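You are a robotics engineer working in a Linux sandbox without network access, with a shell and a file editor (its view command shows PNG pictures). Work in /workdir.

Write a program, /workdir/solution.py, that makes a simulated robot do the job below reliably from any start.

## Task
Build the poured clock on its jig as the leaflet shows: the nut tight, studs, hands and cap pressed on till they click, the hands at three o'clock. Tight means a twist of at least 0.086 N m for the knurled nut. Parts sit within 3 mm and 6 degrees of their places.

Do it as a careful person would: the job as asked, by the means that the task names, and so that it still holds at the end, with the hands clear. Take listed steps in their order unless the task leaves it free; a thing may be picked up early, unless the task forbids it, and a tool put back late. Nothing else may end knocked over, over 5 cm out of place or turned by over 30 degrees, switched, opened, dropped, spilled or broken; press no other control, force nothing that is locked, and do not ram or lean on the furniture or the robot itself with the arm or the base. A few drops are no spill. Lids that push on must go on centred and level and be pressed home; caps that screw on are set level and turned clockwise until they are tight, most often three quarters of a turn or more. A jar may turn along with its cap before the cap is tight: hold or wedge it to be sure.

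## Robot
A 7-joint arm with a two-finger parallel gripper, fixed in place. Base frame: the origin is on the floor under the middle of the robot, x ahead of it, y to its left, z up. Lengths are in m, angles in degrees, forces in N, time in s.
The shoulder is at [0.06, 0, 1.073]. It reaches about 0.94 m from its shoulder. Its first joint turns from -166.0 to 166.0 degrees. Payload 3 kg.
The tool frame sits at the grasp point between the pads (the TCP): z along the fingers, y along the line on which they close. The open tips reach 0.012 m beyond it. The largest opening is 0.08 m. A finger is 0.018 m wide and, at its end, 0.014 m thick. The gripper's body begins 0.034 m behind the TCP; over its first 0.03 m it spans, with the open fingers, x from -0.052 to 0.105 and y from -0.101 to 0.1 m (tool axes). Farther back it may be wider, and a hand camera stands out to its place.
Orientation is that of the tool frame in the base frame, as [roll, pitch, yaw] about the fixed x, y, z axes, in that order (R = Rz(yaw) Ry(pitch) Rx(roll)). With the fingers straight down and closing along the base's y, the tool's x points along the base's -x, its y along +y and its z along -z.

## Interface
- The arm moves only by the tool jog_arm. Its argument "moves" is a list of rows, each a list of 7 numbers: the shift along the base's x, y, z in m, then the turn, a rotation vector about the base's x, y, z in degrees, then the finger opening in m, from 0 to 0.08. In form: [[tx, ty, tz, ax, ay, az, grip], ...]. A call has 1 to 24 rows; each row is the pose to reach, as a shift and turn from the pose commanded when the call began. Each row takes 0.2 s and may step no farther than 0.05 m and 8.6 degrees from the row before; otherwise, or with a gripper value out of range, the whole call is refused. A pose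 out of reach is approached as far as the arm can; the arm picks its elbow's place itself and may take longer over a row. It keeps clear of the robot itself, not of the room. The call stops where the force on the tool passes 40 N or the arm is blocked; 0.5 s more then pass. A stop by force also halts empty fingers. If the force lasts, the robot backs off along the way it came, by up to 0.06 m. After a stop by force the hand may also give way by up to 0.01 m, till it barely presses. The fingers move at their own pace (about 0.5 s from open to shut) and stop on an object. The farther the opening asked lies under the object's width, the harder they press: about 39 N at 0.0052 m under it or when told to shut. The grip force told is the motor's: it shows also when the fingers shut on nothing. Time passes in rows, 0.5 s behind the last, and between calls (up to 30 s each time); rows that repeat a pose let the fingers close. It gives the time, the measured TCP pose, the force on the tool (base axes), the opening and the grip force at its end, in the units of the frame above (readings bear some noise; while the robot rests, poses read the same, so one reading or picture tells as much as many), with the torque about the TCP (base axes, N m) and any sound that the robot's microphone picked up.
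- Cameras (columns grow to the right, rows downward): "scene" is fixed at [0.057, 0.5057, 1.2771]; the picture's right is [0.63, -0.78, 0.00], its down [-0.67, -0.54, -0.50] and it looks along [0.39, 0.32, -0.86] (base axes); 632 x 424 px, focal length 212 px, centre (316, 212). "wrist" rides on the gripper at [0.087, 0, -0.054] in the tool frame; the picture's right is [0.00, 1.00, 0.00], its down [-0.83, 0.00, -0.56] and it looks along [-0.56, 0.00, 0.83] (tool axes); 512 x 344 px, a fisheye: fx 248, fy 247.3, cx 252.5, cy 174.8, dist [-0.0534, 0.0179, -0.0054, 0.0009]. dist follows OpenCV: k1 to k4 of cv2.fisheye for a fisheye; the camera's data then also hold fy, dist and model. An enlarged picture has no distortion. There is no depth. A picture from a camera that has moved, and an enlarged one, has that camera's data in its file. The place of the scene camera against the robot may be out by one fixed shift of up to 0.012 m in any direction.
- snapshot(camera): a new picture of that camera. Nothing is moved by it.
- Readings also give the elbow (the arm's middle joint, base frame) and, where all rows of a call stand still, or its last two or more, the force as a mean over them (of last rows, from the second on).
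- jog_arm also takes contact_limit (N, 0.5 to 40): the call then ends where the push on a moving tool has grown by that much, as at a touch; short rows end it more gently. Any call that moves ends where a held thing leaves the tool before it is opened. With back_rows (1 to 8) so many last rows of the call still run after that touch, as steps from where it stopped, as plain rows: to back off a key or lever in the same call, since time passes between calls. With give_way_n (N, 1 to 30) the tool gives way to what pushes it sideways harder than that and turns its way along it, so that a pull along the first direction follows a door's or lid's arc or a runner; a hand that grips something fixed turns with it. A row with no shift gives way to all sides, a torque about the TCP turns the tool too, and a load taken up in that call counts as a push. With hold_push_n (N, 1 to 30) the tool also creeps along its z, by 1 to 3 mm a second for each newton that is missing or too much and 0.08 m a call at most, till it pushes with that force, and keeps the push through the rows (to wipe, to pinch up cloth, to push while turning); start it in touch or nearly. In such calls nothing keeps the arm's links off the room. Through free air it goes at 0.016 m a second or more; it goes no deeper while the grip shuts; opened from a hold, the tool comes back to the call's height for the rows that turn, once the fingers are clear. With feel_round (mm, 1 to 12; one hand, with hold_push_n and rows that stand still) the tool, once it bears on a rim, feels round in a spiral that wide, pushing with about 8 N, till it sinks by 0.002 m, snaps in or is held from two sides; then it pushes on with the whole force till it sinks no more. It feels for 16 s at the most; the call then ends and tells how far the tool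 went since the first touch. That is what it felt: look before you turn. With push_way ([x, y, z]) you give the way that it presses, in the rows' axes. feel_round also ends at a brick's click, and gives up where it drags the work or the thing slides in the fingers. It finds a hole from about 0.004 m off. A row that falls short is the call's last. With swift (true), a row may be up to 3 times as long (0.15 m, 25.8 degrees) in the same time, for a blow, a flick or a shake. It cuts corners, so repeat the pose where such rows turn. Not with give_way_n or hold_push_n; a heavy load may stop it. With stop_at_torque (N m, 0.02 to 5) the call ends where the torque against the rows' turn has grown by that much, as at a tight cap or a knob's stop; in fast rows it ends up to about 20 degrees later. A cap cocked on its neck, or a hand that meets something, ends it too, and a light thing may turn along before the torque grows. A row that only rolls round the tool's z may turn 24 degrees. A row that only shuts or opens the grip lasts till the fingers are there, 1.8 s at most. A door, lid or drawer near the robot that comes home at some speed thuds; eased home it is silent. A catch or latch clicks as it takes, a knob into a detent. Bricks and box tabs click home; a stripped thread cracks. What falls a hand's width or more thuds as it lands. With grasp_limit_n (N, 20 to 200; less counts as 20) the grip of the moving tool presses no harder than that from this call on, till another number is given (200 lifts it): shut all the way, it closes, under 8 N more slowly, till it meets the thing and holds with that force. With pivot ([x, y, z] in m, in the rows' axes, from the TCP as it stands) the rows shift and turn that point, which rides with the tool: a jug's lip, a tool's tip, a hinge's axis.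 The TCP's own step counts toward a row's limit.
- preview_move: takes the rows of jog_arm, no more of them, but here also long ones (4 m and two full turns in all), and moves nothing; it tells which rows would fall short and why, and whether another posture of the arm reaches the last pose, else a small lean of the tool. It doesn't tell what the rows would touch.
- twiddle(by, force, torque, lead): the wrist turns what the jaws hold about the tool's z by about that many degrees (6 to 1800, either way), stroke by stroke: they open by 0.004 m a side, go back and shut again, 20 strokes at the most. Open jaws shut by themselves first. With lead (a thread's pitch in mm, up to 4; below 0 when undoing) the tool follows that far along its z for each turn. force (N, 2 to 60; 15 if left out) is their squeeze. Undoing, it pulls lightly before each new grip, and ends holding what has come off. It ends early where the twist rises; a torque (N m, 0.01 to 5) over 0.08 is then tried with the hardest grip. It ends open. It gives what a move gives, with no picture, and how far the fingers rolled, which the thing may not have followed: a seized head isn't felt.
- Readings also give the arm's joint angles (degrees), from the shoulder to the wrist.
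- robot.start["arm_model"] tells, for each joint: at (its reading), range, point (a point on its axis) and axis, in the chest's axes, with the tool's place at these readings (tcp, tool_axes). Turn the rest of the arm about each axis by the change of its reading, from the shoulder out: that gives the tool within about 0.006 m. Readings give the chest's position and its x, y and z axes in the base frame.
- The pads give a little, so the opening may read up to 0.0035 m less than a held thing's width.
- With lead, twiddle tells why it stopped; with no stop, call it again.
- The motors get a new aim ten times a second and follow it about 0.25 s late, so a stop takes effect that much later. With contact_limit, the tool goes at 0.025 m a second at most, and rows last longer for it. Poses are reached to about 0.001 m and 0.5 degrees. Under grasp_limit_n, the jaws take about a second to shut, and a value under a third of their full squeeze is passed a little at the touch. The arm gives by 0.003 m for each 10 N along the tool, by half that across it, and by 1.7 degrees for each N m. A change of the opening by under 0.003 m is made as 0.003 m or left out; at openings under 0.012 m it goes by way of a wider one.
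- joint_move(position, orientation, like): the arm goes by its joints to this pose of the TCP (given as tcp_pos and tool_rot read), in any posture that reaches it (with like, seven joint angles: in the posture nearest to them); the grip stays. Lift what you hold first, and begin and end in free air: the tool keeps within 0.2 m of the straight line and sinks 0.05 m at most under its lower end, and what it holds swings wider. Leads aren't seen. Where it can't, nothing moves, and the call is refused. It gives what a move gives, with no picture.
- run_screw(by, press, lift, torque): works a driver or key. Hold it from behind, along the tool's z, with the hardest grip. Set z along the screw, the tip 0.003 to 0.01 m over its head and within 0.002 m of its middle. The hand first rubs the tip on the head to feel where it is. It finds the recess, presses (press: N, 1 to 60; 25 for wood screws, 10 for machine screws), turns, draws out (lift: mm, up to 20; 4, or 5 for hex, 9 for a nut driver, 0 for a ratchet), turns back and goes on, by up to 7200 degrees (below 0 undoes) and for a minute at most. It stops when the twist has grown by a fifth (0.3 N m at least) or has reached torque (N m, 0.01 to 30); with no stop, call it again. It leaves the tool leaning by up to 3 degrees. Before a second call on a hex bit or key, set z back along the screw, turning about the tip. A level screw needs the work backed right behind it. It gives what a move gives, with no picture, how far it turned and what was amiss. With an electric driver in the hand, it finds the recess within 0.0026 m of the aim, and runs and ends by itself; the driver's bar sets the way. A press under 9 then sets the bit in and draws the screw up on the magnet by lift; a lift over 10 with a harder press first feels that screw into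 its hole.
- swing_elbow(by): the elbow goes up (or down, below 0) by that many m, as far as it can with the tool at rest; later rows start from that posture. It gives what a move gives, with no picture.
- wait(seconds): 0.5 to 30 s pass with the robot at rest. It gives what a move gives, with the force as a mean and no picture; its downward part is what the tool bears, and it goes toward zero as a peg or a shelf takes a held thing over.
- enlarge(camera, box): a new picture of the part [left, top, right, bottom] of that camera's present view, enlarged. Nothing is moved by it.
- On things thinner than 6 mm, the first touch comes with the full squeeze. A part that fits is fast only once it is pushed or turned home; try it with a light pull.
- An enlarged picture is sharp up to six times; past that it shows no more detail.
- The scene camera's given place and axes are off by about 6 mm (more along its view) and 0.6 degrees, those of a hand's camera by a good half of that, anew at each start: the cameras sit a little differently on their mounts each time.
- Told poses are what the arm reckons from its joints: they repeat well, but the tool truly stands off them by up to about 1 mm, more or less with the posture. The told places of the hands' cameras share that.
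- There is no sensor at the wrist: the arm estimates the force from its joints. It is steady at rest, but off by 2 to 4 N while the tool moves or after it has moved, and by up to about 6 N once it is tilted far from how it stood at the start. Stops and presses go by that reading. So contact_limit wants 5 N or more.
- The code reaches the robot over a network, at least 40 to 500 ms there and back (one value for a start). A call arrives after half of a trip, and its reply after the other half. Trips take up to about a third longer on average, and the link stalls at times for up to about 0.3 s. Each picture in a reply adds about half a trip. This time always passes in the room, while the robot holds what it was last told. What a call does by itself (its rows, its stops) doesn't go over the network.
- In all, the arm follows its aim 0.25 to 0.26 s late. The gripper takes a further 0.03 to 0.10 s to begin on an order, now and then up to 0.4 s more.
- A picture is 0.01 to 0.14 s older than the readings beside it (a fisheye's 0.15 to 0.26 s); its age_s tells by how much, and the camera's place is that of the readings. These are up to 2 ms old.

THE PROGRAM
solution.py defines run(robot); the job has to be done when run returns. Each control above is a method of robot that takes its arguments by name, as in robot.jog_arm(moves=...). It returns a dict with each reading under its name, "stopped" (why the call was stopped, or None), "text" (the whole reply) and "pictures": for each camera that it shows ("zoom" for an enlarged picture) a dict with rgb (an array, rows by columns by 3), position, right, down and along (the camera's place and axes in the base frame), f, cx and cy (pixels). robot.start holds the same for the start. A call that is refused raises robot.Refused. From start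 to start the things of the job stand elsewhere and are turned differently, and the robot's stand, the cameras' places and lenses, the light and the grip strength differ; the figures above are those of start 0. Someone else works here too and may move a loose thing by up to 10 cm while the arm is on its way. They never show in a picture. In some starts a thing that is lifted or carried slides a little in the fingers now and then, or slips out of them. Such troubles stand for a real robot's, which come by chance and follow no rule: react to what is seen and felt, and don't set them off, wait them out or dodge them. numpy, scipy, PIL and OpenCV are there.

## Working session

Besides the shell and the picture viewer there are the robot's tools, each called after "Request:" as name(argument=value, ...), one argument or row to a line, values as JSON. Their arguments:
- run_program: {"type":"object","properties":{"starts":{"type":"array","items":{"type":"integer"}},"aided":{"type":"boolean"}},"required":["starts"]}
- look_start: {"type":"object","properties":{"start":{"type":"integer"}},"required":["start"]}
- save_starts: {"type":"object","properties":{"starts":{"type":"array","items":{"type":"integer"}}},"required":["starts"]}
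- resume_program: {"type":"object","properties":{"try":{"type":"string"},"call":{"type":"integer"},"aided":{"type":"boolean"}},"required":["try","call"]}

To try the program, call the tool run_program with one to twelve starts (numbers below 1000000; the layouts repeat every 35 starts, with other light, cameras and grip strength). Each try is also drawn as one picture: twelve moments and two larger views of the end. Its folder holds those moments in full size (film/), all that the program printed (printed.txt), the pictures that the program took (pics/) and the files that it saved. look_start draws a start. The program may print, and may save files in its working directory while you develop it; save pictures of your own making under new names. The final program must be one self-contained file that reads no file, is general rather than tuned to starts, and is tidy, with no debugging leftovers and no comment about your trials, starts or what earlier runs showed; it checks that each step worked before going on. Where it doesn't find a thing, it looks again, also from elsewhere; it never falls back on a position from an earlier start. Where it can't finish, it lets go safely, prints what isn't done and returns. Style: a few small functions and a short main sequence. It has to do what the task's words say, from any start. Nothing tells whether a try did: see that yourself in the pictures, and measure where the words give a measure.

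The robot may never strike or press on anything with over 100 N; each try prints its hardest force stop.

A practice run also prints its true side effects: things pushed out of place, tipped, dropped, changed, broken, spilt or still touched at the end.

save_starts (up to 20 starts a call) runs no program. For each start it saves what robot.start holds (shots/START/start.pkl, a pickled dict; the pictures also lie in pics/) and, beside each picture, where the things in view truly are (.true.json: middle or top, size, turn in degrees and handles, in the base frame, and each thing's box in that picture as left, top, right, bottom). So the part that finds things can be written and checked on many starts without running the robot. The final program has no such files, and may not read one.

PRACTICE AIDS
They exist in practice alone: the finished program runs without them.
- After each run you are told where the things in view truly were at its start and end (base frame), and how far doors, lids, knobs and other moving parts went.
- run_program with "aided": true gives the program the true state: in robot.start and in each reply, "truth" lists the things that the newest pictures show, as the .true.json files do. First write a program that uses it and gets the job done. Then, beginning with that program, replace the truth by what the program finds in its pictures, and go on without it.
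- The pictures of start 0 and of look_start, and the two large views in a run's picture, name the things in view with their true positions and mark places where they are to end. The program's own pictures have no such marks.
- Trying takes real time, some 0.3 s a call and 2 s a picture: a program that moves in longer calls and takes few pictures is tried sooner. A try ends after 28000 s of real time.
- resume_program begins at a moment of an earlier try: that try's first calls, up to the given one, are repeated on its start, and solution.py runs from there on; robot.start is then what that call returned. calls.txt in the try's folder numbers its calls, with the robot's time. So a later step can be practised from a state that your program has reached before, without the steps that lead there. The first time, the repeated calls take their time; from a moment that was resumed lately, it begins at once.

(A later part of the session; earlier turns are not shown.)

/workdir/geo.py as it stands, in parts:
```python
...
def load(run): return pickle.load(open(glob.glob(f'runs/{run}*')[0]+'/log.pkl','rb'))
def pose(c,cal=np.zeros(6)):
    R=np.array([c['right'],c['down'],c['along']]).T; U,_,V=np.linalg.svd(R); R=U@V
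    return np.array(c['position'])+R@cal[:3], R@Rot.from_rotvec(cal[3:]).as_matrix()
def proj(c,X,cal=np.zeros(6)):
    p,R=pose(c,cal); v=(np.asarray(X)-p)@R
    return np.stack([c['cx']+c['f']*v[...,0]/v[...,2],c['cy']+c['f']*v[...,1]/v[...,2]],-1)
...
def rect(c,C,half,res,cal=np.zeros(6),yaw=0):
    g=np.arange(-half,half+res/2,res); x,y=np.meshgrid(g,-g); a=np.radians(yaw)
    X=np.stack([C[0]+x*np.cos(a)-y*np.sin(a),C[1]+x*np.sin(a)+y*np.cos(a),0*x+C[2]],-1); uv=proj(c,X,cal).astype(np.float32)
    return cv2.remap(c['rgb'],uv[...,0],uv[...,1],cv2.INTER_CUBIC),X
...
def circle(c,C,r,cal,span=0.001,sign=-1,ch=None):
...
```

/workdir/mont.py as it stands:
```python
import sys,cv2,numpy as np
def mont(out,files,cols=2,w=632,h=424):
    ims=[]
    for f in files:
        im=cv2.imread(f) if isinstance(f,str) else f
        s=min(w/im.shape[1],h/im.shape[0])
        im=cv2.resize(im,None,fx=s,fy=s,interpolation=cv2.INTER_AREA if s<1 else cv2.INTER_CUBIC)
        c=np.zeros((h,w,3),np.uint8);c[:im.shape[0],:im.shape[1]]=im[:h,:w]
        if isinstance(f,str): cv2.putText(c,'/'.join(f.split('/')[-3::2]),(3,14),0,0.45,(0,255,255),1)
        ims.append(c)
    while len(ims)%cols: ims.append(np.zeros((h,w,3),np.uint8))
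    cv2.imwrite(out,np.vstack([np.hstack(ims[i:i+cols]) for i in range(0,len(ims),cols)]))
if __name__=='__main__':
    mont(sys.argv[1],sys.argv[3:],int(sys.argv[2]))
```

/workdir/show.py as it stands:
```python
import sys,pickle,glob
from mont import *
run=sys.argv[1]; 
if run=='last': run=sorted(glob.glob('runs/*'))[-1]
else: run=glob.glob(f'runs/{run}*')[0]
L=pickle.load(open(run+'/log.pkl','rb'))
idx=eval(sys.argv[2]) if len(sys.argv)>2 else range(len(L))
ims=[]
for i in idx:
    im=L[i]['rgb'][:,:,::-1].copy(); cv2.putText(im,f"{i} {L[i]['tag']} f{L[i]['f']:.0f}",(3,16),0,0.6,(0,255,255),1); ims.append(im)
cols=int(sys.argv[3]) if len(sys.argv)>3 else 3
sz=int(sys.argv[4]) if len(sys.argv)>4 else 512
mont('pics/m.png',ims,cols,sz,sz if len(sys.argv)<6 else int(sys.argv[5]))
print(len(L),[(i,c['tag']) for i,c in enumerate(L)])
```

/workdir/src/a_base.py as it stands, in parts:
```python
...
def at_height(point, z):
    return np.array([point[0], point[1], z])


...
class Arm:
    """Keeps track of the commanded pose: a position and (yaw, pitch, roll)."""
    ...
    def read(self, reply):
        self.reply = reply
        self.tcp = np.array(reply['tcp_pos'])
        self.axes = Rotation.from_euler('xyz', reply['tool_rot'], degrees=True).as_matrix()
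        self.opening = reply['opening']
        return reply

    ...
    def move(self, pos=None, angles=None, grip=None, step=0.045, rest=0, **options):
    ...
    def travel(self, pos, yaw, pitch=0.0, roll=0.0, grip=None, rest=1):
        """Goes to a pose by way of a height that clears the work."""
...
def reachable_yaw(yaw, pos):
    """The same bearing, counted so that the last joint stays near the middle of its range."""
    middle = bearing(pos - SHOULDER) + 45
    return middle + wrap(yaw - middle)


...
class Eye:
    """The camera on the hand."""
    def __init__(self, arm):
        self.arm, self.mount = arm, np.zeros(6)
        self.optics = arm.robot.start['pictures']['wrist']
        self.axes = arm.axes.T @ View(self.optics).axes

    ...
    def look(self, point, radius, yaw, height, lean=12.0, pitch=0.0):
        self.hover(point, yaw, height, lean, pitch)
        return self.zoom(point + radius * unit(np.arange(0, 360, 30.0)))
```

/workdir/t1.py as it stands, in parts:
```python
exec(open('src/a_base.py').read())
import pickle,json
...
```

```bash
cd /workdir; python3 -c "
import pickle,glob
for r in ['002','003','004','005','006','007']:
    try:
        L=pickle.load(open(glob.glob(f'runs/{r}*')[0]+'/log.pkl','rb')); print(r,[(i,c['tag'],c['rgb'].shape[:2]) for i,c in enumerate(L)])
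    except Exception as e: print(r,e)
"; ls pics; cat ik.py
```

```text
002 list index out of range
003 [Errno 2] No such file or directory: 'runs/003_start17/log.pkl'
004 [Errno 2] No such file or directory: 'runs/004_start0/log.pkl'
005 [Errno 2] No such file or directory: 'runs/005_start0/log.pkl'
006 [(0, 'H', (512, 512)), (1, 'H', (512, 512)), (2, 'H', (512, 512)), (3, 'H', (512, 512)), (4, 'H', (512, 512)), (5, 'H', (512, 512)), (6, 'H', (512, 512)), (7, 'Hall', (512, 512)), (8, 'J', (512, 512)), (9, 'J', (512, 512)), (10, 'J', (512, 512)), (11, 'J', (512, 512)), (12, 'J', (512, 512)), (13, 'F', (512, 512)), (14, 'F', (512, 512)), (15, 'F', (512, 512)), (16, 'F', (512, 512)), (17, 'F', (512, 512)), (18, 'F', (512, 512)), (19, 'M', (512, 512)), (20, 'M', (512, 512)), (21, 'M', (512, 512)), (22, 'M', (512, 512)), (23, 'S', (512, 512)), (24, 'S', (512, 512)), (25, 'K', (512, 512)), (26, 'K', (512, 512)), (27, 'P', (512, 512)), (28, 'P', (512, 512)), (29, 'P', (512, 512)), (30, 'P', (512, 512)), (31, 'P', (512, 512)), (32, 'P', (512, 512)), (33, 'P', (512, 512)), (34, 'P', (512, 512))]
007 [(0, 'under', (424, 632)), (1, 'under', (344, 512)), (2, '12', (424, 632)), (3, '12', (344, 512)), (4, '22', (424, 632)), (5, '22', (344, 512)), (6, 'shut', (424, 632)), (7, 'shut', (344, 512)), (8, 'lift', (424, 632)), (9, 'lift', (344, 512)), (10, 'level', (424, 632)), (11, 'level', (344, 512)), (12, '', (512, 512)), (13, '', (512, 512)), (14, '', (512, 512)), (15, '', (512, 512)), (16, 'later', (424, 632)), (17, 'later', (344, 512))]
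m.png
m2.png
from geo import *
class Kin:
    def __init__(s,m):
        s.at=np.radians(m['at']); s.lim=np.radians(m['range']); s.pt=np.array(m['point'])+[0,0,1.073]; s.ax=np.array(m['axis']); s.ax/=np.linalg.norm(s.ax,axis=1)[:,None]; s.tcp=np.array(m['tcp'])+[0,0,1.073]; s.R=np.array(m['tool_axes']).T
    def fk(s,q):
        R=np.eye(3);t=np.zeros(3);P=[];A=[]
        for i in range(7):
            P.append(R@s.pt[i]+t);A.append(R@s.ax[i]); Ri=cv2.Rodrigues(s.ax[i]*(q[i]-s.at[i]))[0]; t=t+R@(s.pt[i]-Ri@s.pt[i]); R=R@Ri
        return R@s.tcp+t,R@s.R,np.array(P),np.array(A)
    def ik(s,p,R,q,n=60,null=0.0):
        q=q.copy(); mid=s.lim.mean(1); half=(s.lim[:,1]-s.lim[:,0])/2
        for it in range(n):
            x,Q,P,A=s.fk(q); e=np.r_[p-x,0.3*cv2.Rodrigues(R@Q.T)[0][:,0]]; J=np.r_[np.cross(A,x-P).T,0.3*A.T]
            Ji=J.T@np.linalg.inv(J@J.T+1e-4*np.eye(6)); dq=Ji@e
            if it<n-5: dq+=null*(np.eye(7)-Ji@J)@(-((q-mid)/half)**5)
            q=np.clip(q+dq*min(1,0.5/(abs(dq).max()+1e-9)),s.lim[:,0],s.lim[:,1])
            if np.linalg.norm(e)<1e-4 and null==0: break
        return q,np.linalg.norm(e)
def side(yaw,a,s):
    z=np.array([np.cos(np.radians(yaw))*np.cos(np.radians(a)),np.sin(np.radians(yaw))*np.cos(np.radians(a)),-np.sin(np.radians(a))]); x=s*np.array([-np.sin(np.radians(yaw)),np.cos(np.radians(yaw)),0]); return np.array([x,np.cross(z,x),z]).T
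if __name__=='__main__':
    lay=pickle.load(open('lay.pkl','rb')); rng=np.random.default_rng(0)
    for st,l in lay.items():
        K=Kin(l['model'])
        def up(y): return np.array([-np.sin(np.radians(y)),np.cos(np.radians(y)),0])
        for sd in (1,-1):
            F=l['F']-0.09*up(l['fy']); J=l['J']-0.088*up(l['jy'])
            ps=[([*F[:2],0.93],side(l['fy']+90,45,sd)),([*F[:2],0.79],side(l['fy']+90,45,sd)),([*F[:2],0.83],side(l['fy']+90,22,sd)),([*F[:2],0.87],side(l['fy']+90,12,sd))]
            Rs=[side(l['fy']+90+((l['jy']-l['fy']+180)%360-180)*t,12,sd) for t in (0.33,0.66)]
            ps+=[([*(F+(J-F)*t)[:2],0.87],R) for t,R in zip((0.33,0.66),Rs)]+[([*J[:2],0.85],side(l['jy']+90,12,sd)),([*J[:2],0.81],side(l['jy']+90,42,sd))]
            best=None
            for k in range(10):
                q=np.radians(l['q'])+rng.normal(size=7)*0.8*(k>0); q=np.clip(q,K.lim[:,0],K.lim[:,1]); qs=[];E=0
                for p,R in ps:
                    q,e=K.ik(np.array(p),R,q,30,0.3); qs.append(q); E=max(E,e)
                    if E>0.003: break
                qs=np.array(qs); m=np.degrees(np.minimum(qs-K.lim[:,0],K.lim[:,1]-qs).min())-E*5000
                if best is None or m>best[0]: best=(m,E,qs)
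            print(st,sd,round(best[0]),round(best[1],3),len(best[2]),np.degrees(best[2][[1 if len(best[2])>1 else 0,-1]]).round().astype(int).tolist())
```

```bash
cd /workdir; python3 show.py 006 "[8,9,19,20,23,24,25,27,28]" 3 500
```

```text
35 [(0, 'H'), (1, 'H'), (2, 'H'), (3, 'H'), (4, 'H'), (5, 'H'), (6, 'H'), (7, 'Hall'), (8, 'J'), (9, 'J'), (10, 'J'), (11, 'J'), (12, 'J'), (13, 'F'), (14, 'F'), (15, 'F'), (16, 'F'), (17, 'F'), (18, 'F'), (19, 'M'), (20, 'M'), (21, 'M'), (22, 'M'), (23, 'S'), (24, 'S'), (25, 'K'), (26, 'K'), (27, 'P'), (28, 'P'), (29, 'P'), (30, 'P'), (31, 'P'), (32, 'P'), (33, 'P'), (34, 'P')]
```

View /workdir/pics/m.png

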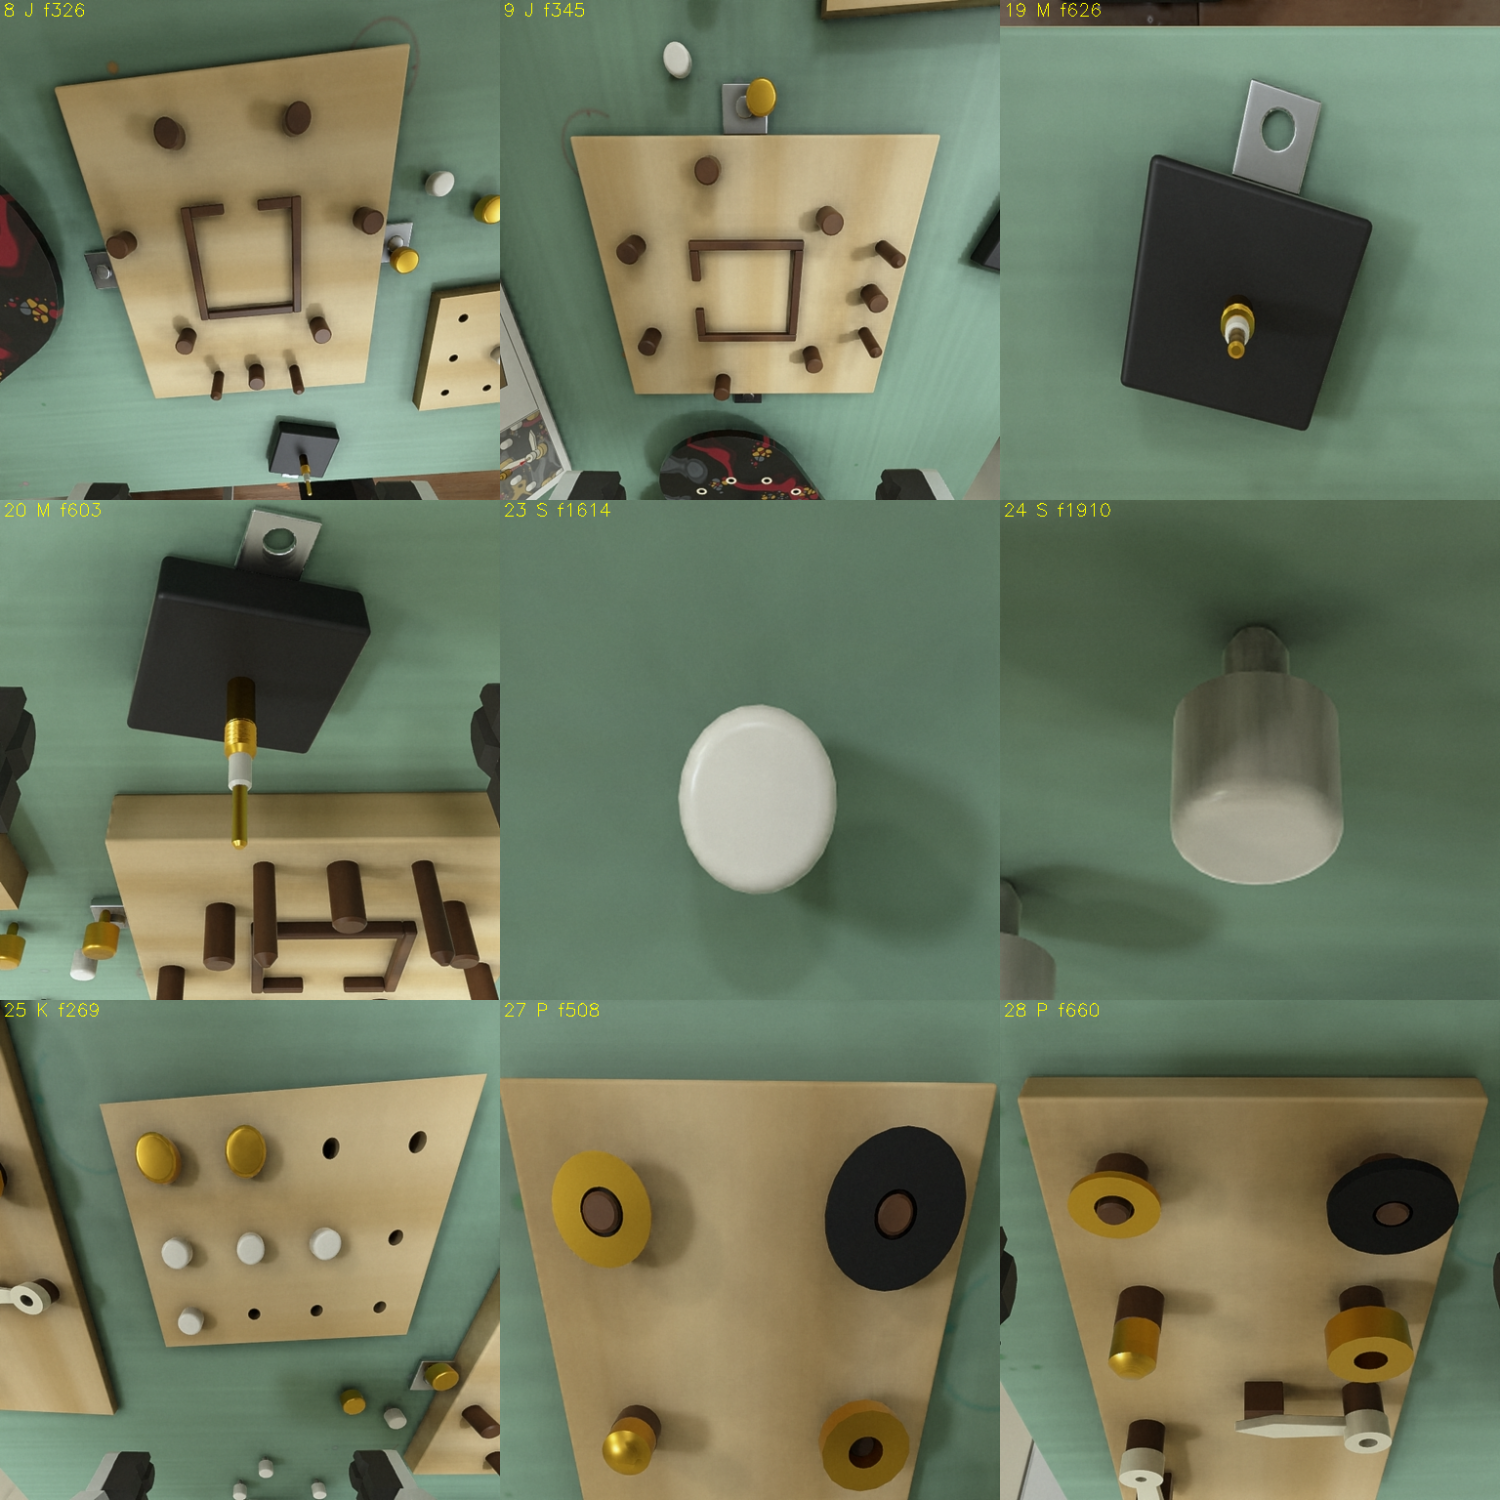

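```bash
cd /workdir; cat > m1.py <<'E'
from geo import *
from mont import mont
L=load('006'); cal=np.load('cal0.npy')
def U(d): return np.array([np.cos(np.radians(d)),np.sin(np.radians(d)),0])
R0=np.array([0.422,0.179,0]); ex,ey=U(131-180),U(131-90)
parts=dict(rubber=(0,0,.760,.014,1),brass=(60,0,.7586,.010,-1),nut=(0,50,.765,.011,-1),hour=(-5,100,.763,.007,-1),minute=(65,125,.763,.0055,-1))
ims=[]
for n,(x,y,z,r,sg) in parts.items():
    C=R0+ex*x/1e3+ey*y/1e3+[0,0,z]
    for i in range(25,35):
        uv=proj(L[i],C,cal)
        if uv.min()>30 and uv.max()<480:
            ch=np.array([1,1,1.])/3 if n=='rubber' else np.array([0,0,-1.]) if n in('brass','nut') else np.array([0,0,1.])
            c,rr,e=circle(L[i],C,r,cal,0.002,sg,ch); p,_=pose(L[i],cal)
            print(n,i,c,round(rr*1e3,2),round(e*1e3,2),'lean',np.degrees(np.arctan2(np.hypot(*(p-C)[:2]),(p-C)[2])).round())
E
python3 m1.py; python3 show.py 006 "[26,29,30,31,32,33,34,21,22]" 3 500
```

```text
rubber 27 [0.4208 0.1789 0.76  ] 14.08 0.07 lean 14.0
rubber 28 [0.4206 0.1792 0.76  ] 14.15 0.1 lean 52.0
brass 27 [0.4601 0.1335 0.7586] 10.07 0.07 lean 14.0
brass 28 [0.4596 0.1337 0.7586] 10.56 0.19 lean 51.0
nut 27 [0.4586 0.2117 0.765 ] 10.88 0.04 lean 27.0
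nut 28 [0.4585 0.212  0.765 ] 10.77 0.19 lean 62.0
nut 29 [0.4587 0.2114 0.765 ] 10.93 0.05 lean 14.0
nut 30 [0.4585 0.212  0.765 ] 10.8 0.11 lean 53.0
nut 32 [0.4587 0.2119 0.765 ] 11.15 0.16 lean 37.0
hour 28 [0.4928 0.2484 0.763 ] 7.0 0.06 lean 68.0
hour 29 [0.4933 0.2481 0.763 ] 7.05 0.02 lean 28.0
hour 30 [0.493  0.2485 0.763 ] 7.02 0.03 lean 62.0
hour 31 [0.4932 0.248  0.763 ] 7.13 0.07 lean 8.0
hour 32 [0.4935 0.2488 0.763 ] 7.02 0.02 lean 52.0
minute 30 [0.5579 0.212  0.763 ] 7.03 0.05 lean 65.0
minute 33 [0.5578 0.2117 0.763 ] 7.07 0.02 lean 5.0
minute 34 [0.5577 0.2121 0.763 ] 7.03 0.04 lean 48.0
35 [(0, 'H'), (1, 'H'), (2, 'H'), (3, 'H'), (4, 'H'), (5, 'H'), (6, 'H'), (7, 'Hall'), (8, 'J'), (9, 'J'), (10, 'J'), (11, 'J'), (12, 'J'), (13, 'F'), (14, 'F'), (15, 'F'), (16, 'F'), (17, 'F'), (18, 'F'), (19, 'M'), (20, 'M'), (21, 'M'), (22, 'M'), (23, 'S'), (24, 'S'), (25, 'K'), (26, 'K'), (27, 'P'), (28, 'P'), (29, 'P'), (30, 'P'), (31, 'P'), (32, 'P'), (33, 'P'), (34, 'P')]
```

View /workdir/pics/m.png

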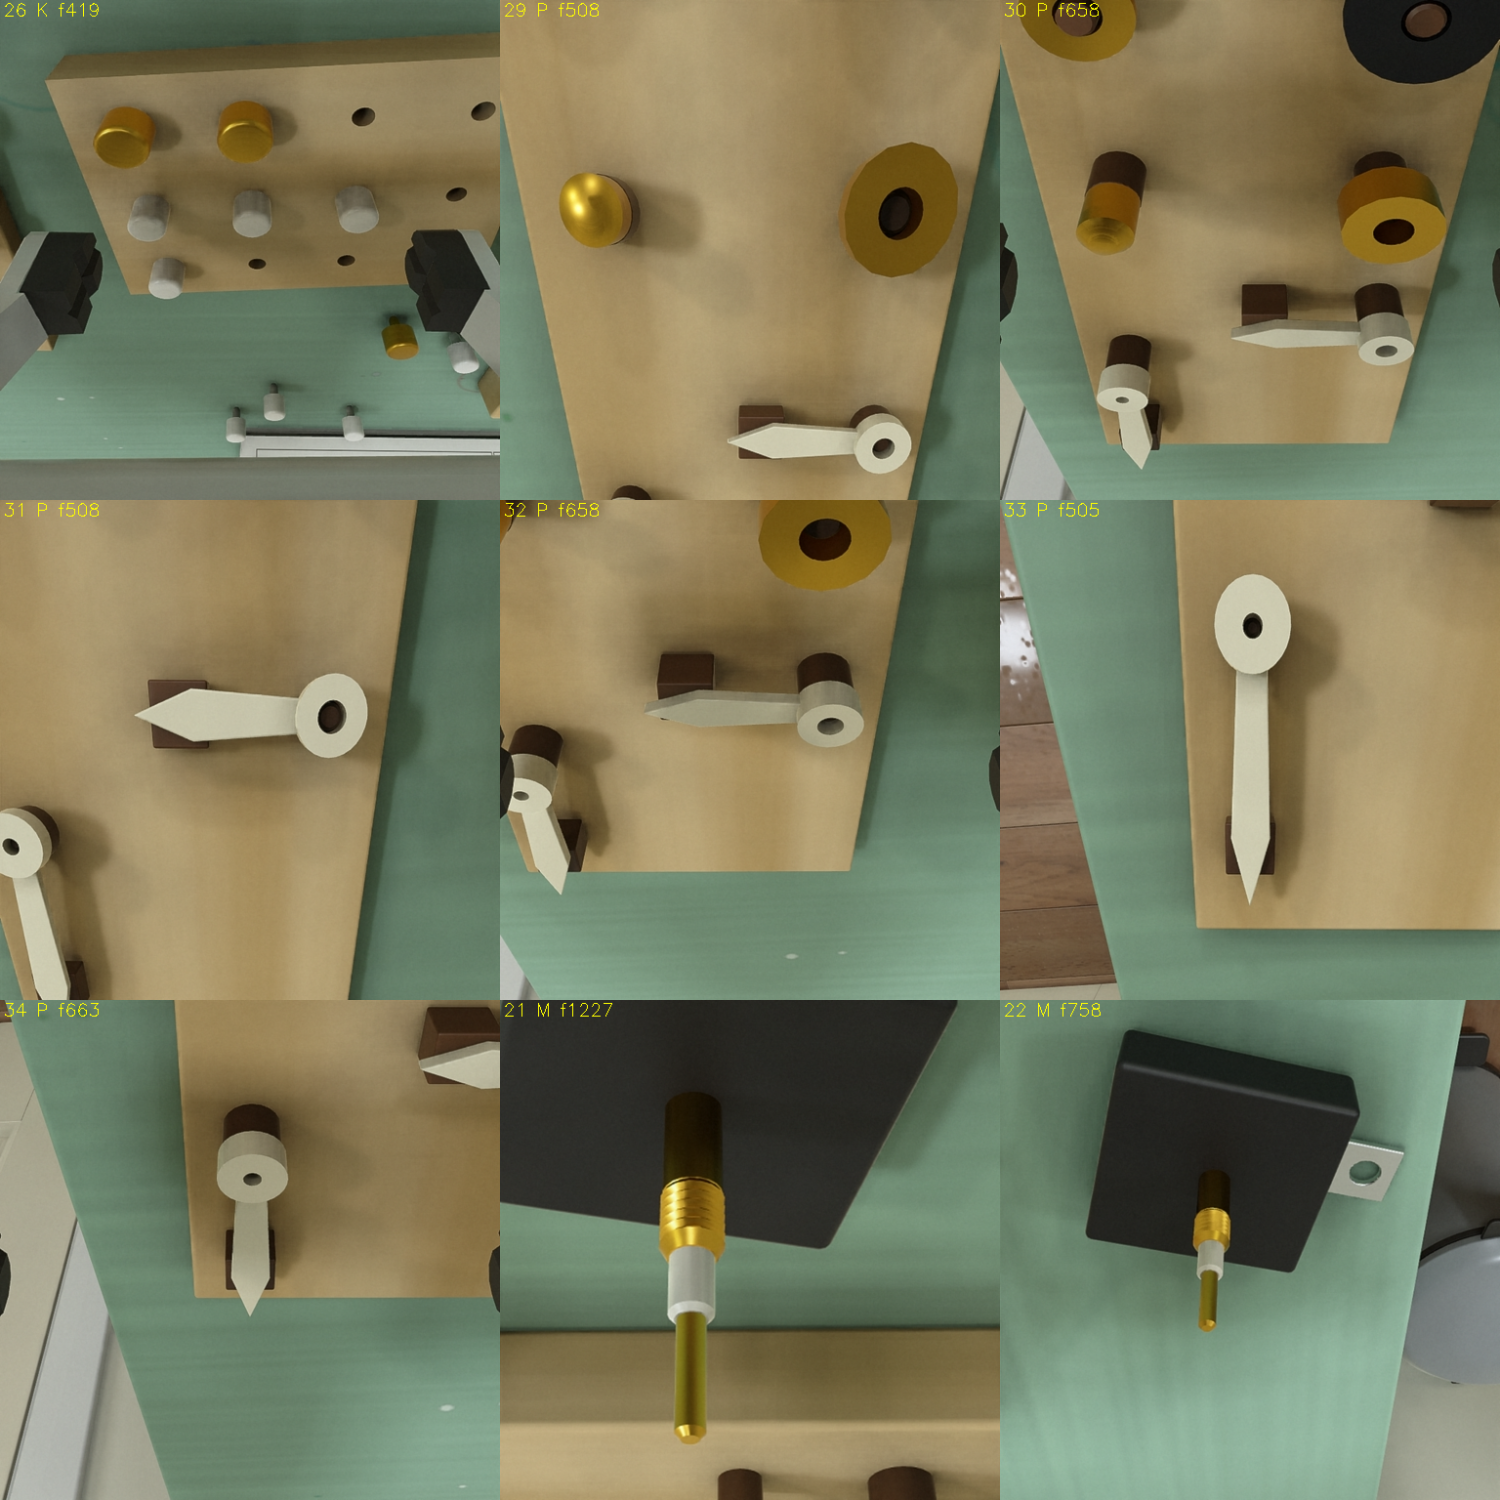

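```bash
cd /workdir; python3 - <<'E'
s=open('src/a_base.py').read()
s=s.replace("self.optics = arm.robot.start['pictures']['wrist']","self.optics = arm.robot.snapshot(camera='wrist')['pictures']['wrist']")
open('src/a_base.py','w').write(s)
E
cat > devlib.py <<'E'

import pickle
np.set_printoptions(precision=4,suppress=True,linewidth=200)
LOG=[]
CAL0=np.array(%s)
def brief(a,t='',names=()):
    r=a.reply; print(t,r['time_s'],a.tcp,'F',r.get('mean force',r['force']),'M',r['moment'],'w',r['opening'],r['grip_force'],[round(x) for x in r['joint angles']],r['stopped'],{k:v for k,v in r.items() if k not in KNOWN})
    for x in r.get('truth',[]):
        if any(n in x['name'] for n in names): print('     ',x['name'],x['centre'],x['yaw'],x['tilt'],x['foot_top_z'])
KNOWN={'time_s','tcp_pos','tool_rot','force','moment','opening','grip_force','joint angles','elbow','stopped','text','pictures','truth','mean force','chest position','chest axes',"joints allow a turn about the tool's z of",'arm_model'}
def keep(a,r,tag,names=()):
    c=list(r['pictures'].values())[0]; LOG.append(dict(c,tag=tag,tp=a.tcp.copy(),tR=a.axes.copy(),opening=a.opening,truth=r.get('truth')))
    for x in r.get('truth') or []:
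        if any(n in x['name'] for n in names): print('     ',tag,x['name'],x['centre'],x['yaw'],x['tilt'],x['foot_top_z'])
    pickle.dump(LOG,open('log.pkl','wb'))
def hand(a,tag,h=60,names=(),dy=0):
    keep(a,a.robot.enlarge(camera='wrist',box=[252-h,max(0,255+dy-h),252+h,min(344,255+dy+h)]),tag,names)
def scene(a,X,rad,tag,names=()):
    if not hasattr(a,'sc'): a.sc=a.robot.snapshot(camera='scene')['pictures']['scene']
    c=a.sc; v=np.array([c['right'],c['down'],c['along']])@(np.array(X)-c['position']); uv=np.array([c['cx'],c['cy']])+c['f']*v[:2]/v[2]; h=c['f']*rad/v[2]
    keep(a,a.robot.enlarge(camera='scene',box=[int(b) for b in [max(0,uv[0]-h*1.49),max(0,uv[1]-h),min(632,uv[0]+h*1.49),min(424,uv[1]+h)]]),tag,names)
def seen(a,v,tag): keep(a,{'pictures':{'z':v.picture}},tag)
def begin(robot):
    a=Arm(robot); a.angles[0]=reachable_yaw(a.angles[0],a.pos); e=Eye(a); e.mount=CAL0; return a,e
NEST=np.array([0.3069,0.5192,0]); JY=-45
E
python3 - <<'E'
import numpy as np
s=open('/workdir/devlib.py').read()%np.load('/workdir/cal0.npy').round(7).tolist(); open('/workdir/devlib.py','w').write(s)
E
cat > x1.py <<'E'
def run(robot):
    a,e=begin(robot); M=np.array([0.2032,0.3658,0]); N=('movement','rubber')
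    y1=20.0; y2=y1+195
    a.travel(at_height(M,0.82),y1,grip=0.03); a.move(at_height(M,0.771),step=0.01,rest=2,contact_limit=8); brief(a,'at'); hand(a,'open',90,N)
    a.move(grip=0,rest=3); brief(a,'shut'); hand(a,'shut',90,N)
    a.move(at_height(M,0.84),step=0.02,rest=1); brief(a,'lift'); hand(a,'lift',90,N); keep(a,robot.snapshot(camera='wrist'),'wide')
    a.travel(at_height(NEST,0.80),y2); brief(a,'over'); hand(a,'over',90,N); keep(a,robot.snapshot(camera='wrist'),'wide')
    a.move(at_height(NEST,0.784),step=0.002,contact_limit=8); brief(a,'down'); hand(a,'down',90,N)
    a.move(grip=0.03,rest=2); a.move(at_height(NEST,0.85)); brief(a,'up')
    seen(a,e.look(at_height(NEST,0.77),0.06,45,0.16),'nest'); 
    R=np.array([0.4208,0.1789,0])
    a.travel(at_height(R,0.79),131-90,grip=0.045); a.move(at_height(R,0.7665),step=0.005,rest=2,contact_limit=8); brief(a,'rub'); hand(a,'rub',60,N)
    a.move(grip=0.0,rest=5,grasp_limit_n=20); brief(a,'shut'); hand(a,'shut',60,N)
    a.move(at_height(R,0.80),step=0.01,rest=1); brief(a,'lift'); hand(a,'lift',60,N)
    a.travel(at_height(NEST,0.83),135); brief(a,'over'); hand(a,'over',60,N)
    a.move(at_height(NEST,0.785),step=0.003,contact_limit=8); brief(a,'down'); hand(a,'down',60,N)
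    a.move(grip=0.045,rest=2); hand(a,'open',60,N); a.move(at_height(NEST,0.86),grasp_limit_n=200); brief(a,'up')
    seen(a,e.look(at_height(NEST,0.77),0.06,45,0.16),'nest'); a.move(rest=1); brief(a,'end')
E
cat src/a_base.py devlib.py x1.py > solution.py
```

```text
(no output)
```

Request:
run_program(
  starts=[0],
  aided=true,
)

```text
start 0: the program ran to its end; ended at 68 s after 43 calls; force stops 0; side effects: none; picture: runs/010_start0/film.png
truly, at the start (base frame, m): clock movement middle [0.196, 0.361, 0.769], turned 120.0 degrees; heart clock face middle [0.145, 0.674, 0.776], turned -61.0 degrees; rubber washer middle [0.422, 0.179, 0.758], turned 131.0 degrees; brass washer middle [0.461, 0.133, 0.758], turned 131.0 degrees; gold hour stud middle [0.373, 0.443, 0.752], turned -68.0 degrees; gold hour stud middle [0.424, 0.426, 0.748], turned -3.0 degrees; gold hour stud middle [0.381, 0.284, 0.755], turned 138.0 degrees; gold hour stud middle [0.406, 0.261, 0.755], turned 138.0 degrees; white hour stud middle [0.411, 0.461, 0.748], turned 143.0 degrees; white hour stud middle [0.379, 0.33, 0.755], turned 138.0 degrees; white hour stud middle [0.403, 0.308, 0.755], turned 138.0 degrees; white hour stud middle [0.428, 0.286, 0.755], turned 138.0 degrees; white hour stud middle [0.516, 0.438, 0.748], turned -48.0 degrees; white hour stud middle [0.505, 0.496, 0.748], turned -2.0 degrees; white hour stud middle [0.557, 0.446, 0.748], turned 76.0 degrees; white hour stud middle [0.45, 0.311, 0.755], turned 138.0 degrees
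truly, at the end (base frame, m): clock movement middle [0.314, 0.527, 0.792], turned -44.0 degrees; heart clock face middle [0.145, 0.674, 0.776], turned -61.0 degrees; rubber washer middle [0.307, 0.52, 0.798], turned -133.0 degrees; brass washer middle [0.461, 0.133, 0.758], turned 131.0 degrees; gold hour stud middle [0.373, 0.443, 0.752], turned -68.0 degrees; gold hour stud middle [0.424, 0.426, 0.748], turned -3.0 degrees; gold hour stud middle [0.381, 0.284, 0.755], turned 138.0 degrees; gold hour stud middle [0.406, 0.261, 0.755], turned 138.0 degrees; white hour stud middle [0.411, 0.461, 0.748], turned 143.0 degrees; white hour stud middle [0.379, 0.33, 0.755], turned 138.0 degrees; white hour stud middle [0.403, 0.308, 0.755], turned 138.0 degrees; white hour stud middle [0.428, 0.286, 0.755], turned 138.0 degrees; white hour stud middle [0.516, 0.438, 0.748], turned -48.0 degrees; white hour stud middle [0.505, 0.496, 0.748], turned -2.0 degrees; white hour stud middle [0.557, 0.446, 0.748], turned 76.0 degrees; white hour stud middle [0.45, 0.311, 0.755], turned 138.0 degrees
row's line, as far along as the tool got {'stopped in row 7': "the force on the tool changed by as much as was asked; the commanded pose now lies on the row's line, as far along as the tool got"}
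      down clock movement [0.314, 0.527, 0.792] -44.0 0 [0.763, 0.821]
      down rubber washer [0.422, 0.179, 0.758] 131.0 0 [0.757, 0.76]
up 30.5 [0.3074 0.5185 0.8503] F [-0.5, -1.1, -0.2] M [0.04, -0.04, -0.2] w 0.03 0.0 [10, 41, 56, 119, -49, 47, -119] None {}
rub 43.8 [0.4212 0.179  0.7665] F [-1.29, -0.38, 0.41] M [-0.16, -0.05, 0.0] w 0.0449 0.0 [12, 20, 10, 152, -24, 9, 3] None {}
      rub clock movement [0.314, 0.527, 0.792] -44.0 0 [0.763, 0.821]
      rub rubber washer [0.422, 0.179, 0.758] 131.0 0 [0.757, 0.76]
shut 47.1 [0.4211 0.179  0.7664] F [-1.32, -0.44, 0.4] M [-0.17, -0.04, -0.03] w 0.0269 17.6 [12, 20, 10, 152, -24, 9, 3] None {}
      shut clock movement [0.314, 0.527, 0.792] -44.0 0 [0.763, 0.821]
      shut rubber washer [0.422, 0.179, 0.76] 131.0 5 [0.757, 0.762]
lift 49.4 [0.4214 0.1788 0.7999] F [0.3, -0.2, -0.4] M [-0.01, 0.08, -0.19] w 0.0269 18.2 [6, 14, 16, 154, -17, 14, -2] None {}
      lift clock movement [0.314, 0.527, 0.792] -44.0 0 [0.763, 0.821]
      lift rubber washer [0.422, 0.179, 0.793] 131.0 5 [0.79, 0.796]
over 55.5 [0.3071 0.5182 0.8294] F [0.2, 0.3, 0.1] M [-0.1, -0.01, 0.02] w 0.0269 17.8 [28, 33, 36, 120, -32, 36, -49] None {}
      over clock movement [0.314, 0.527, 0.792] -44.0 0 [0.763, 0.821]
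      over rubber washer [0.307, 0.519, 0.823] -135.0 5 [0.82, 0.826]
down 58.7 [0.3075 0.5196 0.8077] F [-1.2, -0.8, 0.8] M [-0.13, -0.04, -0.02] w 0.0269 18.1 [30, 35, 34, 120, -35, 35, -47] stopped in row 9: the force on the tool changed by as much as was asked; the commanded pose now lies on the row's line, as far along as the tool got {'stopped in row 9': "the force on the tool changed by as much as was asked; the commanded pose now lies on the row's line, as far along as the tool got"}
      down clock movement [0.314, 0.527, 0.792] -44.0 0 [0.763, 0.821]
      down rubber washer [0.308, 0.52, 0.801] -135.0 5 [0.798, 0.804]
      open clock movement [0.314, 0.527, 0.792] -44.0 0 [0.763, 0.821]
      open rubber washer [0.307, 0.52, 0.798] -133.0 25 [0.789, 0.807]
up 62.4 [0.3064 0.5192 0.8607] F [0.7, -0.1, -0.9] M [-0.12, 0.18, -0.11] w 0.0452 0.1 [26, 29, 39, 121, -29, 40, -51] None {}
end 67.7 [0.3438 0.5563 0.8761] F [0.22, -0.44, -0.64] M [0.16, -0.05, -0.06] w 0.0452 0.1 [42, 30, 22, 110, -15, 43, 28] None {}
```

```bash
cd /workdir; head -c 3500 runs/010*/printed.txt; python3 show.py last "range(15)" 4 400
```

```text
at 8.7 [0.2041 0.3656 0.7708] F [-0.67, 0.39, 0.18] M [0.01, 0.07, -0.13] w 0.0296 0.0 [40, 20, 20, 153, -39, 10, 77] None {}
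      open clock movement [0.196, 0.361, 0.769] 120.0 0 [0.74, 0.798]
      open rubber washer [0.422, 0.179, 0.758] 131.0 0 [0.757, 0.76]
shut 11.7 [0.2028 0.3659 0.7707] F [-0.75, 0.4, 0.62] M [0.03, 0.11, -0.2] w 0.007 39.1 [40, 20, 20, 153, -39, 10, 78] None {}
      shut clock movement [0.195, 0.361, 0.769] 120.0 0 [0.74, 0.798]
      shut rubber washer [0.422, 0.179, 0.758] 131.0 0 [0.757, 0.76]
lift 14.0 [0.2038 0.3656 0.84  ] F [-0.5, -0.8, -0.6] M [-0.07, -0.08, -0.22] w 0.007 39.0 [23, 5, 43, 157, -10, 19, 56] None {}
      lift clock movement [0.195, 0.361, 0.838] 121.0 0 [0.809, 0.867]
      lift rubber washer [0.422, 0.179, 0.758] 131.0 0 [0.757, 0.76]
over 24.0 [0.3069 0.5189 0.7996] F [-0.9, -0.4, 0.0] M [-0.14, -0.03, -0.07] w 0.007 38.7 [15, 46, 50, 117, -53, 43, -116] None {}
      over clock movement [0.314, 0.526, 0.798] -45.0 0 [0.769, 0.827]
      over rubber washer [0.422, 0.179, 0.758] 131.0 0 [0.757, 0.76]
down 27.1 [0.3065 0.5192 0.7936] F [-0.9, -0.7, 0.4] M [0.05, -0.04, -0.11] w 0.007 39.4 [15, 47, 50, 117, -55, 43, -115] stopped in row 7: the force on the tool changed by as much as was asked; the commanded pose now lies on the row's line, as far along as the tool got {'stopped in row 7': "the force on the tool changed by as much as was asked; the commanded pose now lies on the row's line, as far along as the tool got"}
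      down clock movement [0.314, 0.527, 0.792] -44.0 0 [0.763, 0.821]
      down rubber washer [0.422, 0.179, 0.758] 131.0 0 [0.757, 0.76]
up 30.5 [0.3074 0.5185 0.8503] F [-0.5, -1.1, -0.2] M [0.04, -0.04, -0.2] w 0.03 0.0 [10, 41, 56, 119, -49, 47, -119] None {}
rub 43.8 [0.4212 0.179  0.7665] F [-1.29, -0.38, 0.41] M [-0.16, -0.05, 0.0] w 0.0449 0.0 [12, 20, 10, 152, -24, 9, 3] None {}
      rub clock movement [0.314, 0.527, 0.792] -44.0 0 [0.763, 0.821]
      rub rubber washer [0.422, 0.179, 0.758] 131.0 0 [0.757, 0.76]
shut 47.1 [0.4211 0.179  0.7664] F [-1.32, -0.44, 0.4] M [-0.17, -0.04, -0.03] w 0.0269 17.6 [12, 20, 10, 152, -24, 9, 3] None {}
      shut clock movement [0.314, 0.527, 0.792] -44.0 0 [0.763, 0.821]
      shut rubber washer [0.422, 0.179, 0.76] 131.0 5 [0.757, 0.762]
lift 49.4 [0.4214 0.1788 0.7999] F [0.3, -0.2, -0.4] M [-0.01, 0.08, -0.19] w 0.0269 18.2 [6, 14, 16, 154, -17, 14, -2] None {}
      lift clock movement [0.314, 0.527, 0.792] -44.0 0 [0.763, 0.821]
      lift rubber washer [0.422, 0.179, 0.793] 131.0 5 [0.79, 0.796]
over 55.5 [0.3071 0.5182 0.8294] F [0.2, 0.3, 0.1] M [-0.1, -0.01, 0.02] w 0.0269 17.8 [28, 33, 36, 120, -32, 36, -49] None {}
      over clock movement [0.314, 0.527, 0.792] -44.0 0 [0.763, 0.821]
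      over rubber washer [0.307, 0.519, 0.823] -135.0 5 [0.82, 0.826]
down 58.7 [0.3075 0.5196 0.8077] F [-1.2, -0.8, 0.8] M [-0.13, -0.04, -0.02] w 0.0269 18.1 [30, 35, 34, 120, -35, 35, -47] stopped in row 9: the force on the tool changed by as much as was asked; the commanded pose now lies on the row's line, as far along as the tool got {'stopped in row 9': "the force on the tool changed by as much as was asked; the commanded pose now lies on the row's line, as far along as the tool got"}
      down clock movement [0.314, 0.527, 0.792] -44.0 0 [0.763, 0.821]
      down rubber washer [0.308, 0.52, 0.801] -135.0 5 [0.798, 0.804]
      open clock movement [0.314, 0.527, 0.792] -44.0 0 [0.763, 0.821]
      open rubber washer [015 [(0, 'open'), (1, 'shut'), (2, 'lift'), (3, 'wide'), (4, 'over'), (5, 'wide'), (6, 'down'), (7, 'nest'), (8, 'rub'), (9, 'shut'), (10, 'lift'), (11, 'over'), (12, 'down'), (13, 'open'), (14, 'nest')]
```

View /workdir/pics/m.png

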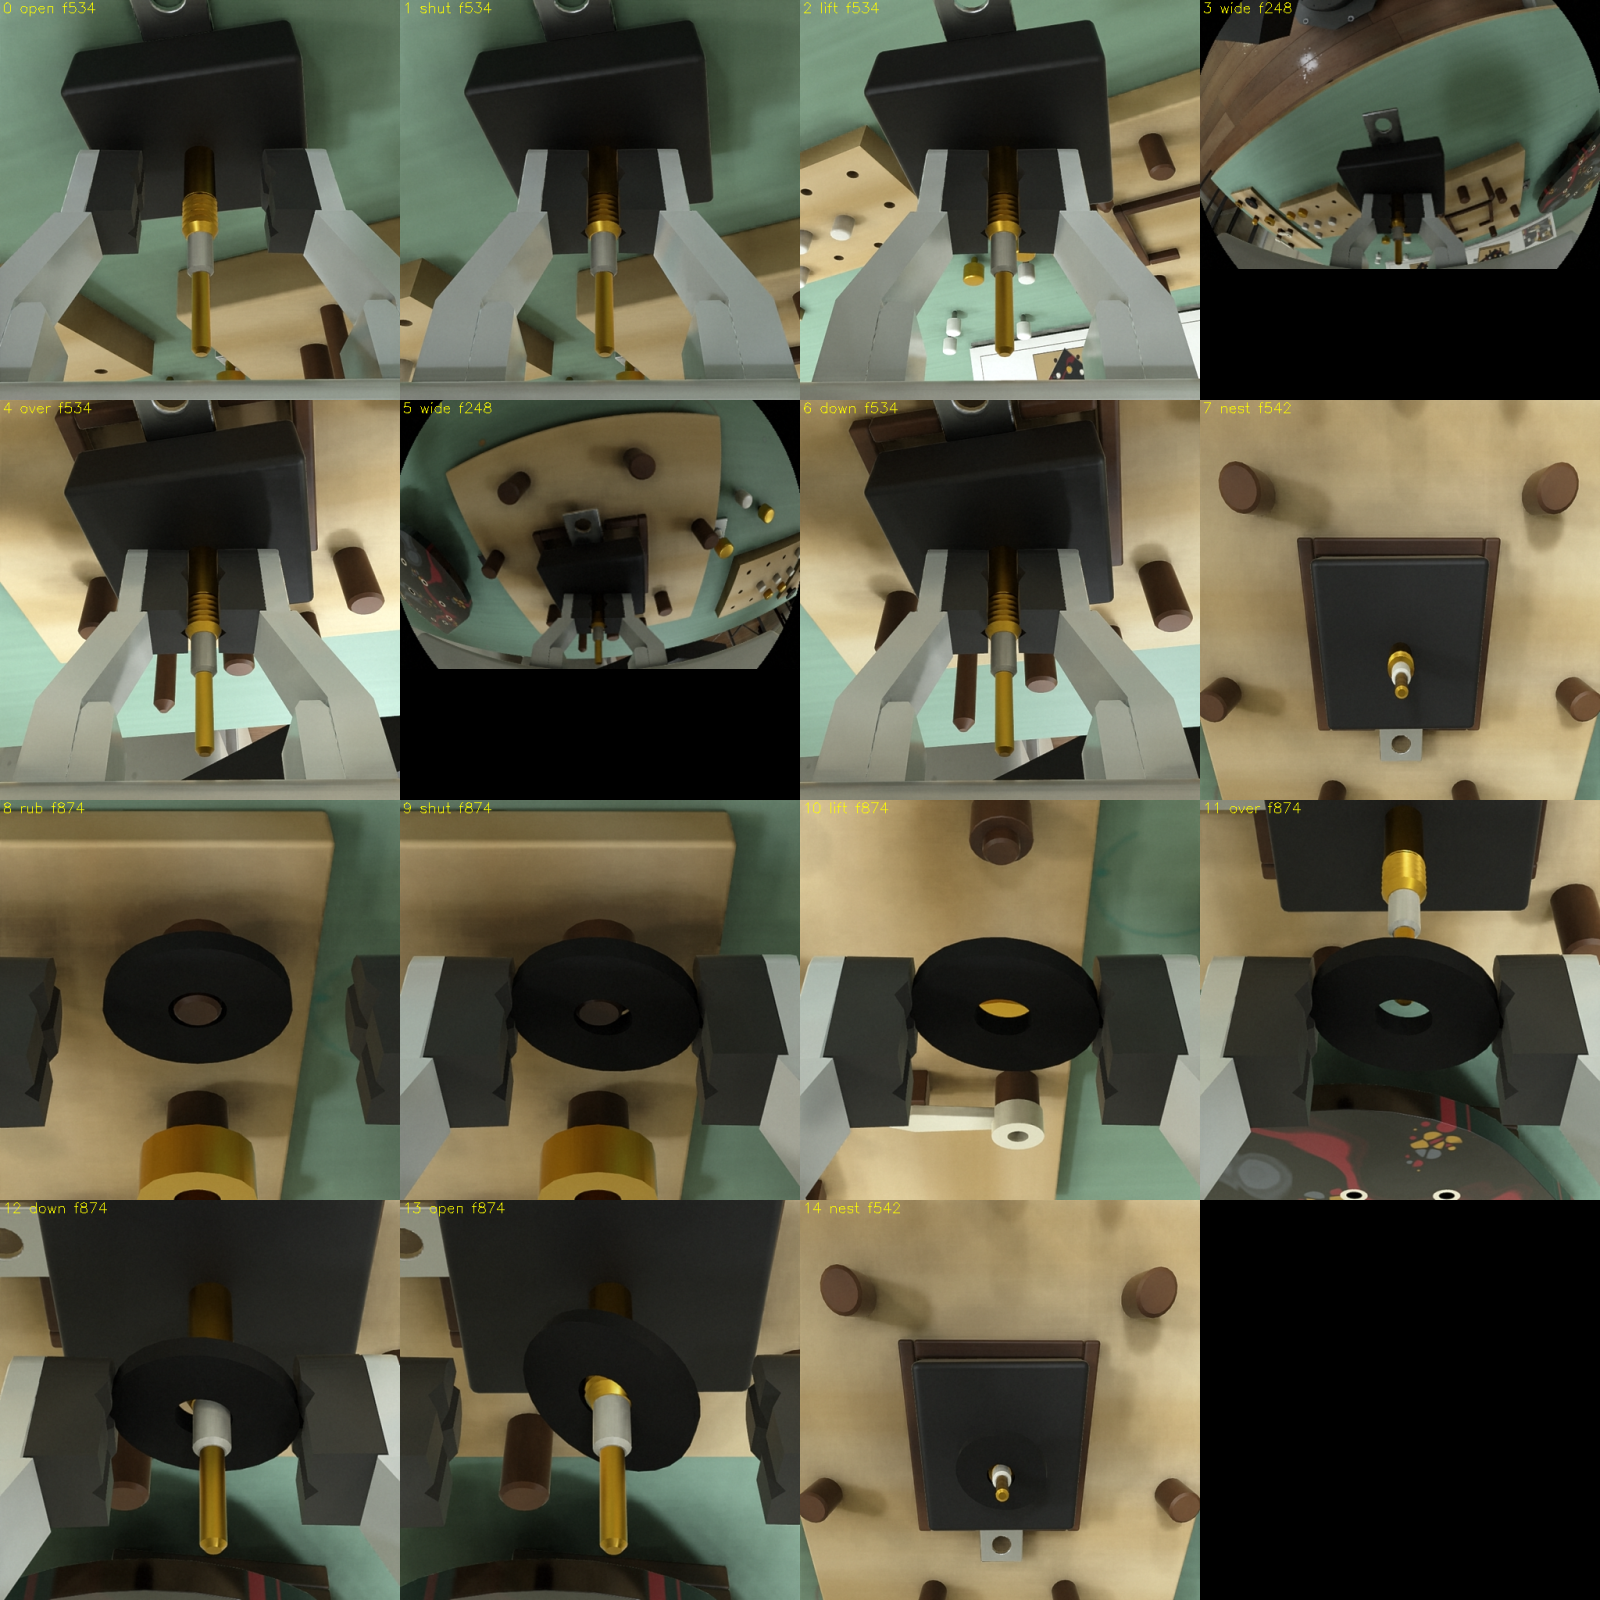

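```bash
cd /workdir; cat > m2.py <<'E'
from geo import *
from mont import mont
L=load('006'); K=load('010'); cal=np.load('cal0.npy'); ims=[]
N=np.array([0.3069,0.5192,0])
def g(c,z):
    im,X=rect(c,N+[0,0,z],0.045,0.00015,cal,-45); im=im[:,:,::-1].copy()
    for v in (-34,-28,0,28,34):
        p=int(300+v/0.15); cv2.line(im,(p,0),(p,600),(0,255,0),1); cv2.line(im,(0,p),(600,p),(0,255,0),1)
    return im
ims=[g(L[i],0.762) for i in (8,9,10,11)]+[g(K[7],0.779),g(K[7],0.762)]
mont('pics/m.png',ims,3,601,601)
E
python3 m2.py
```

```text
(no output)
```

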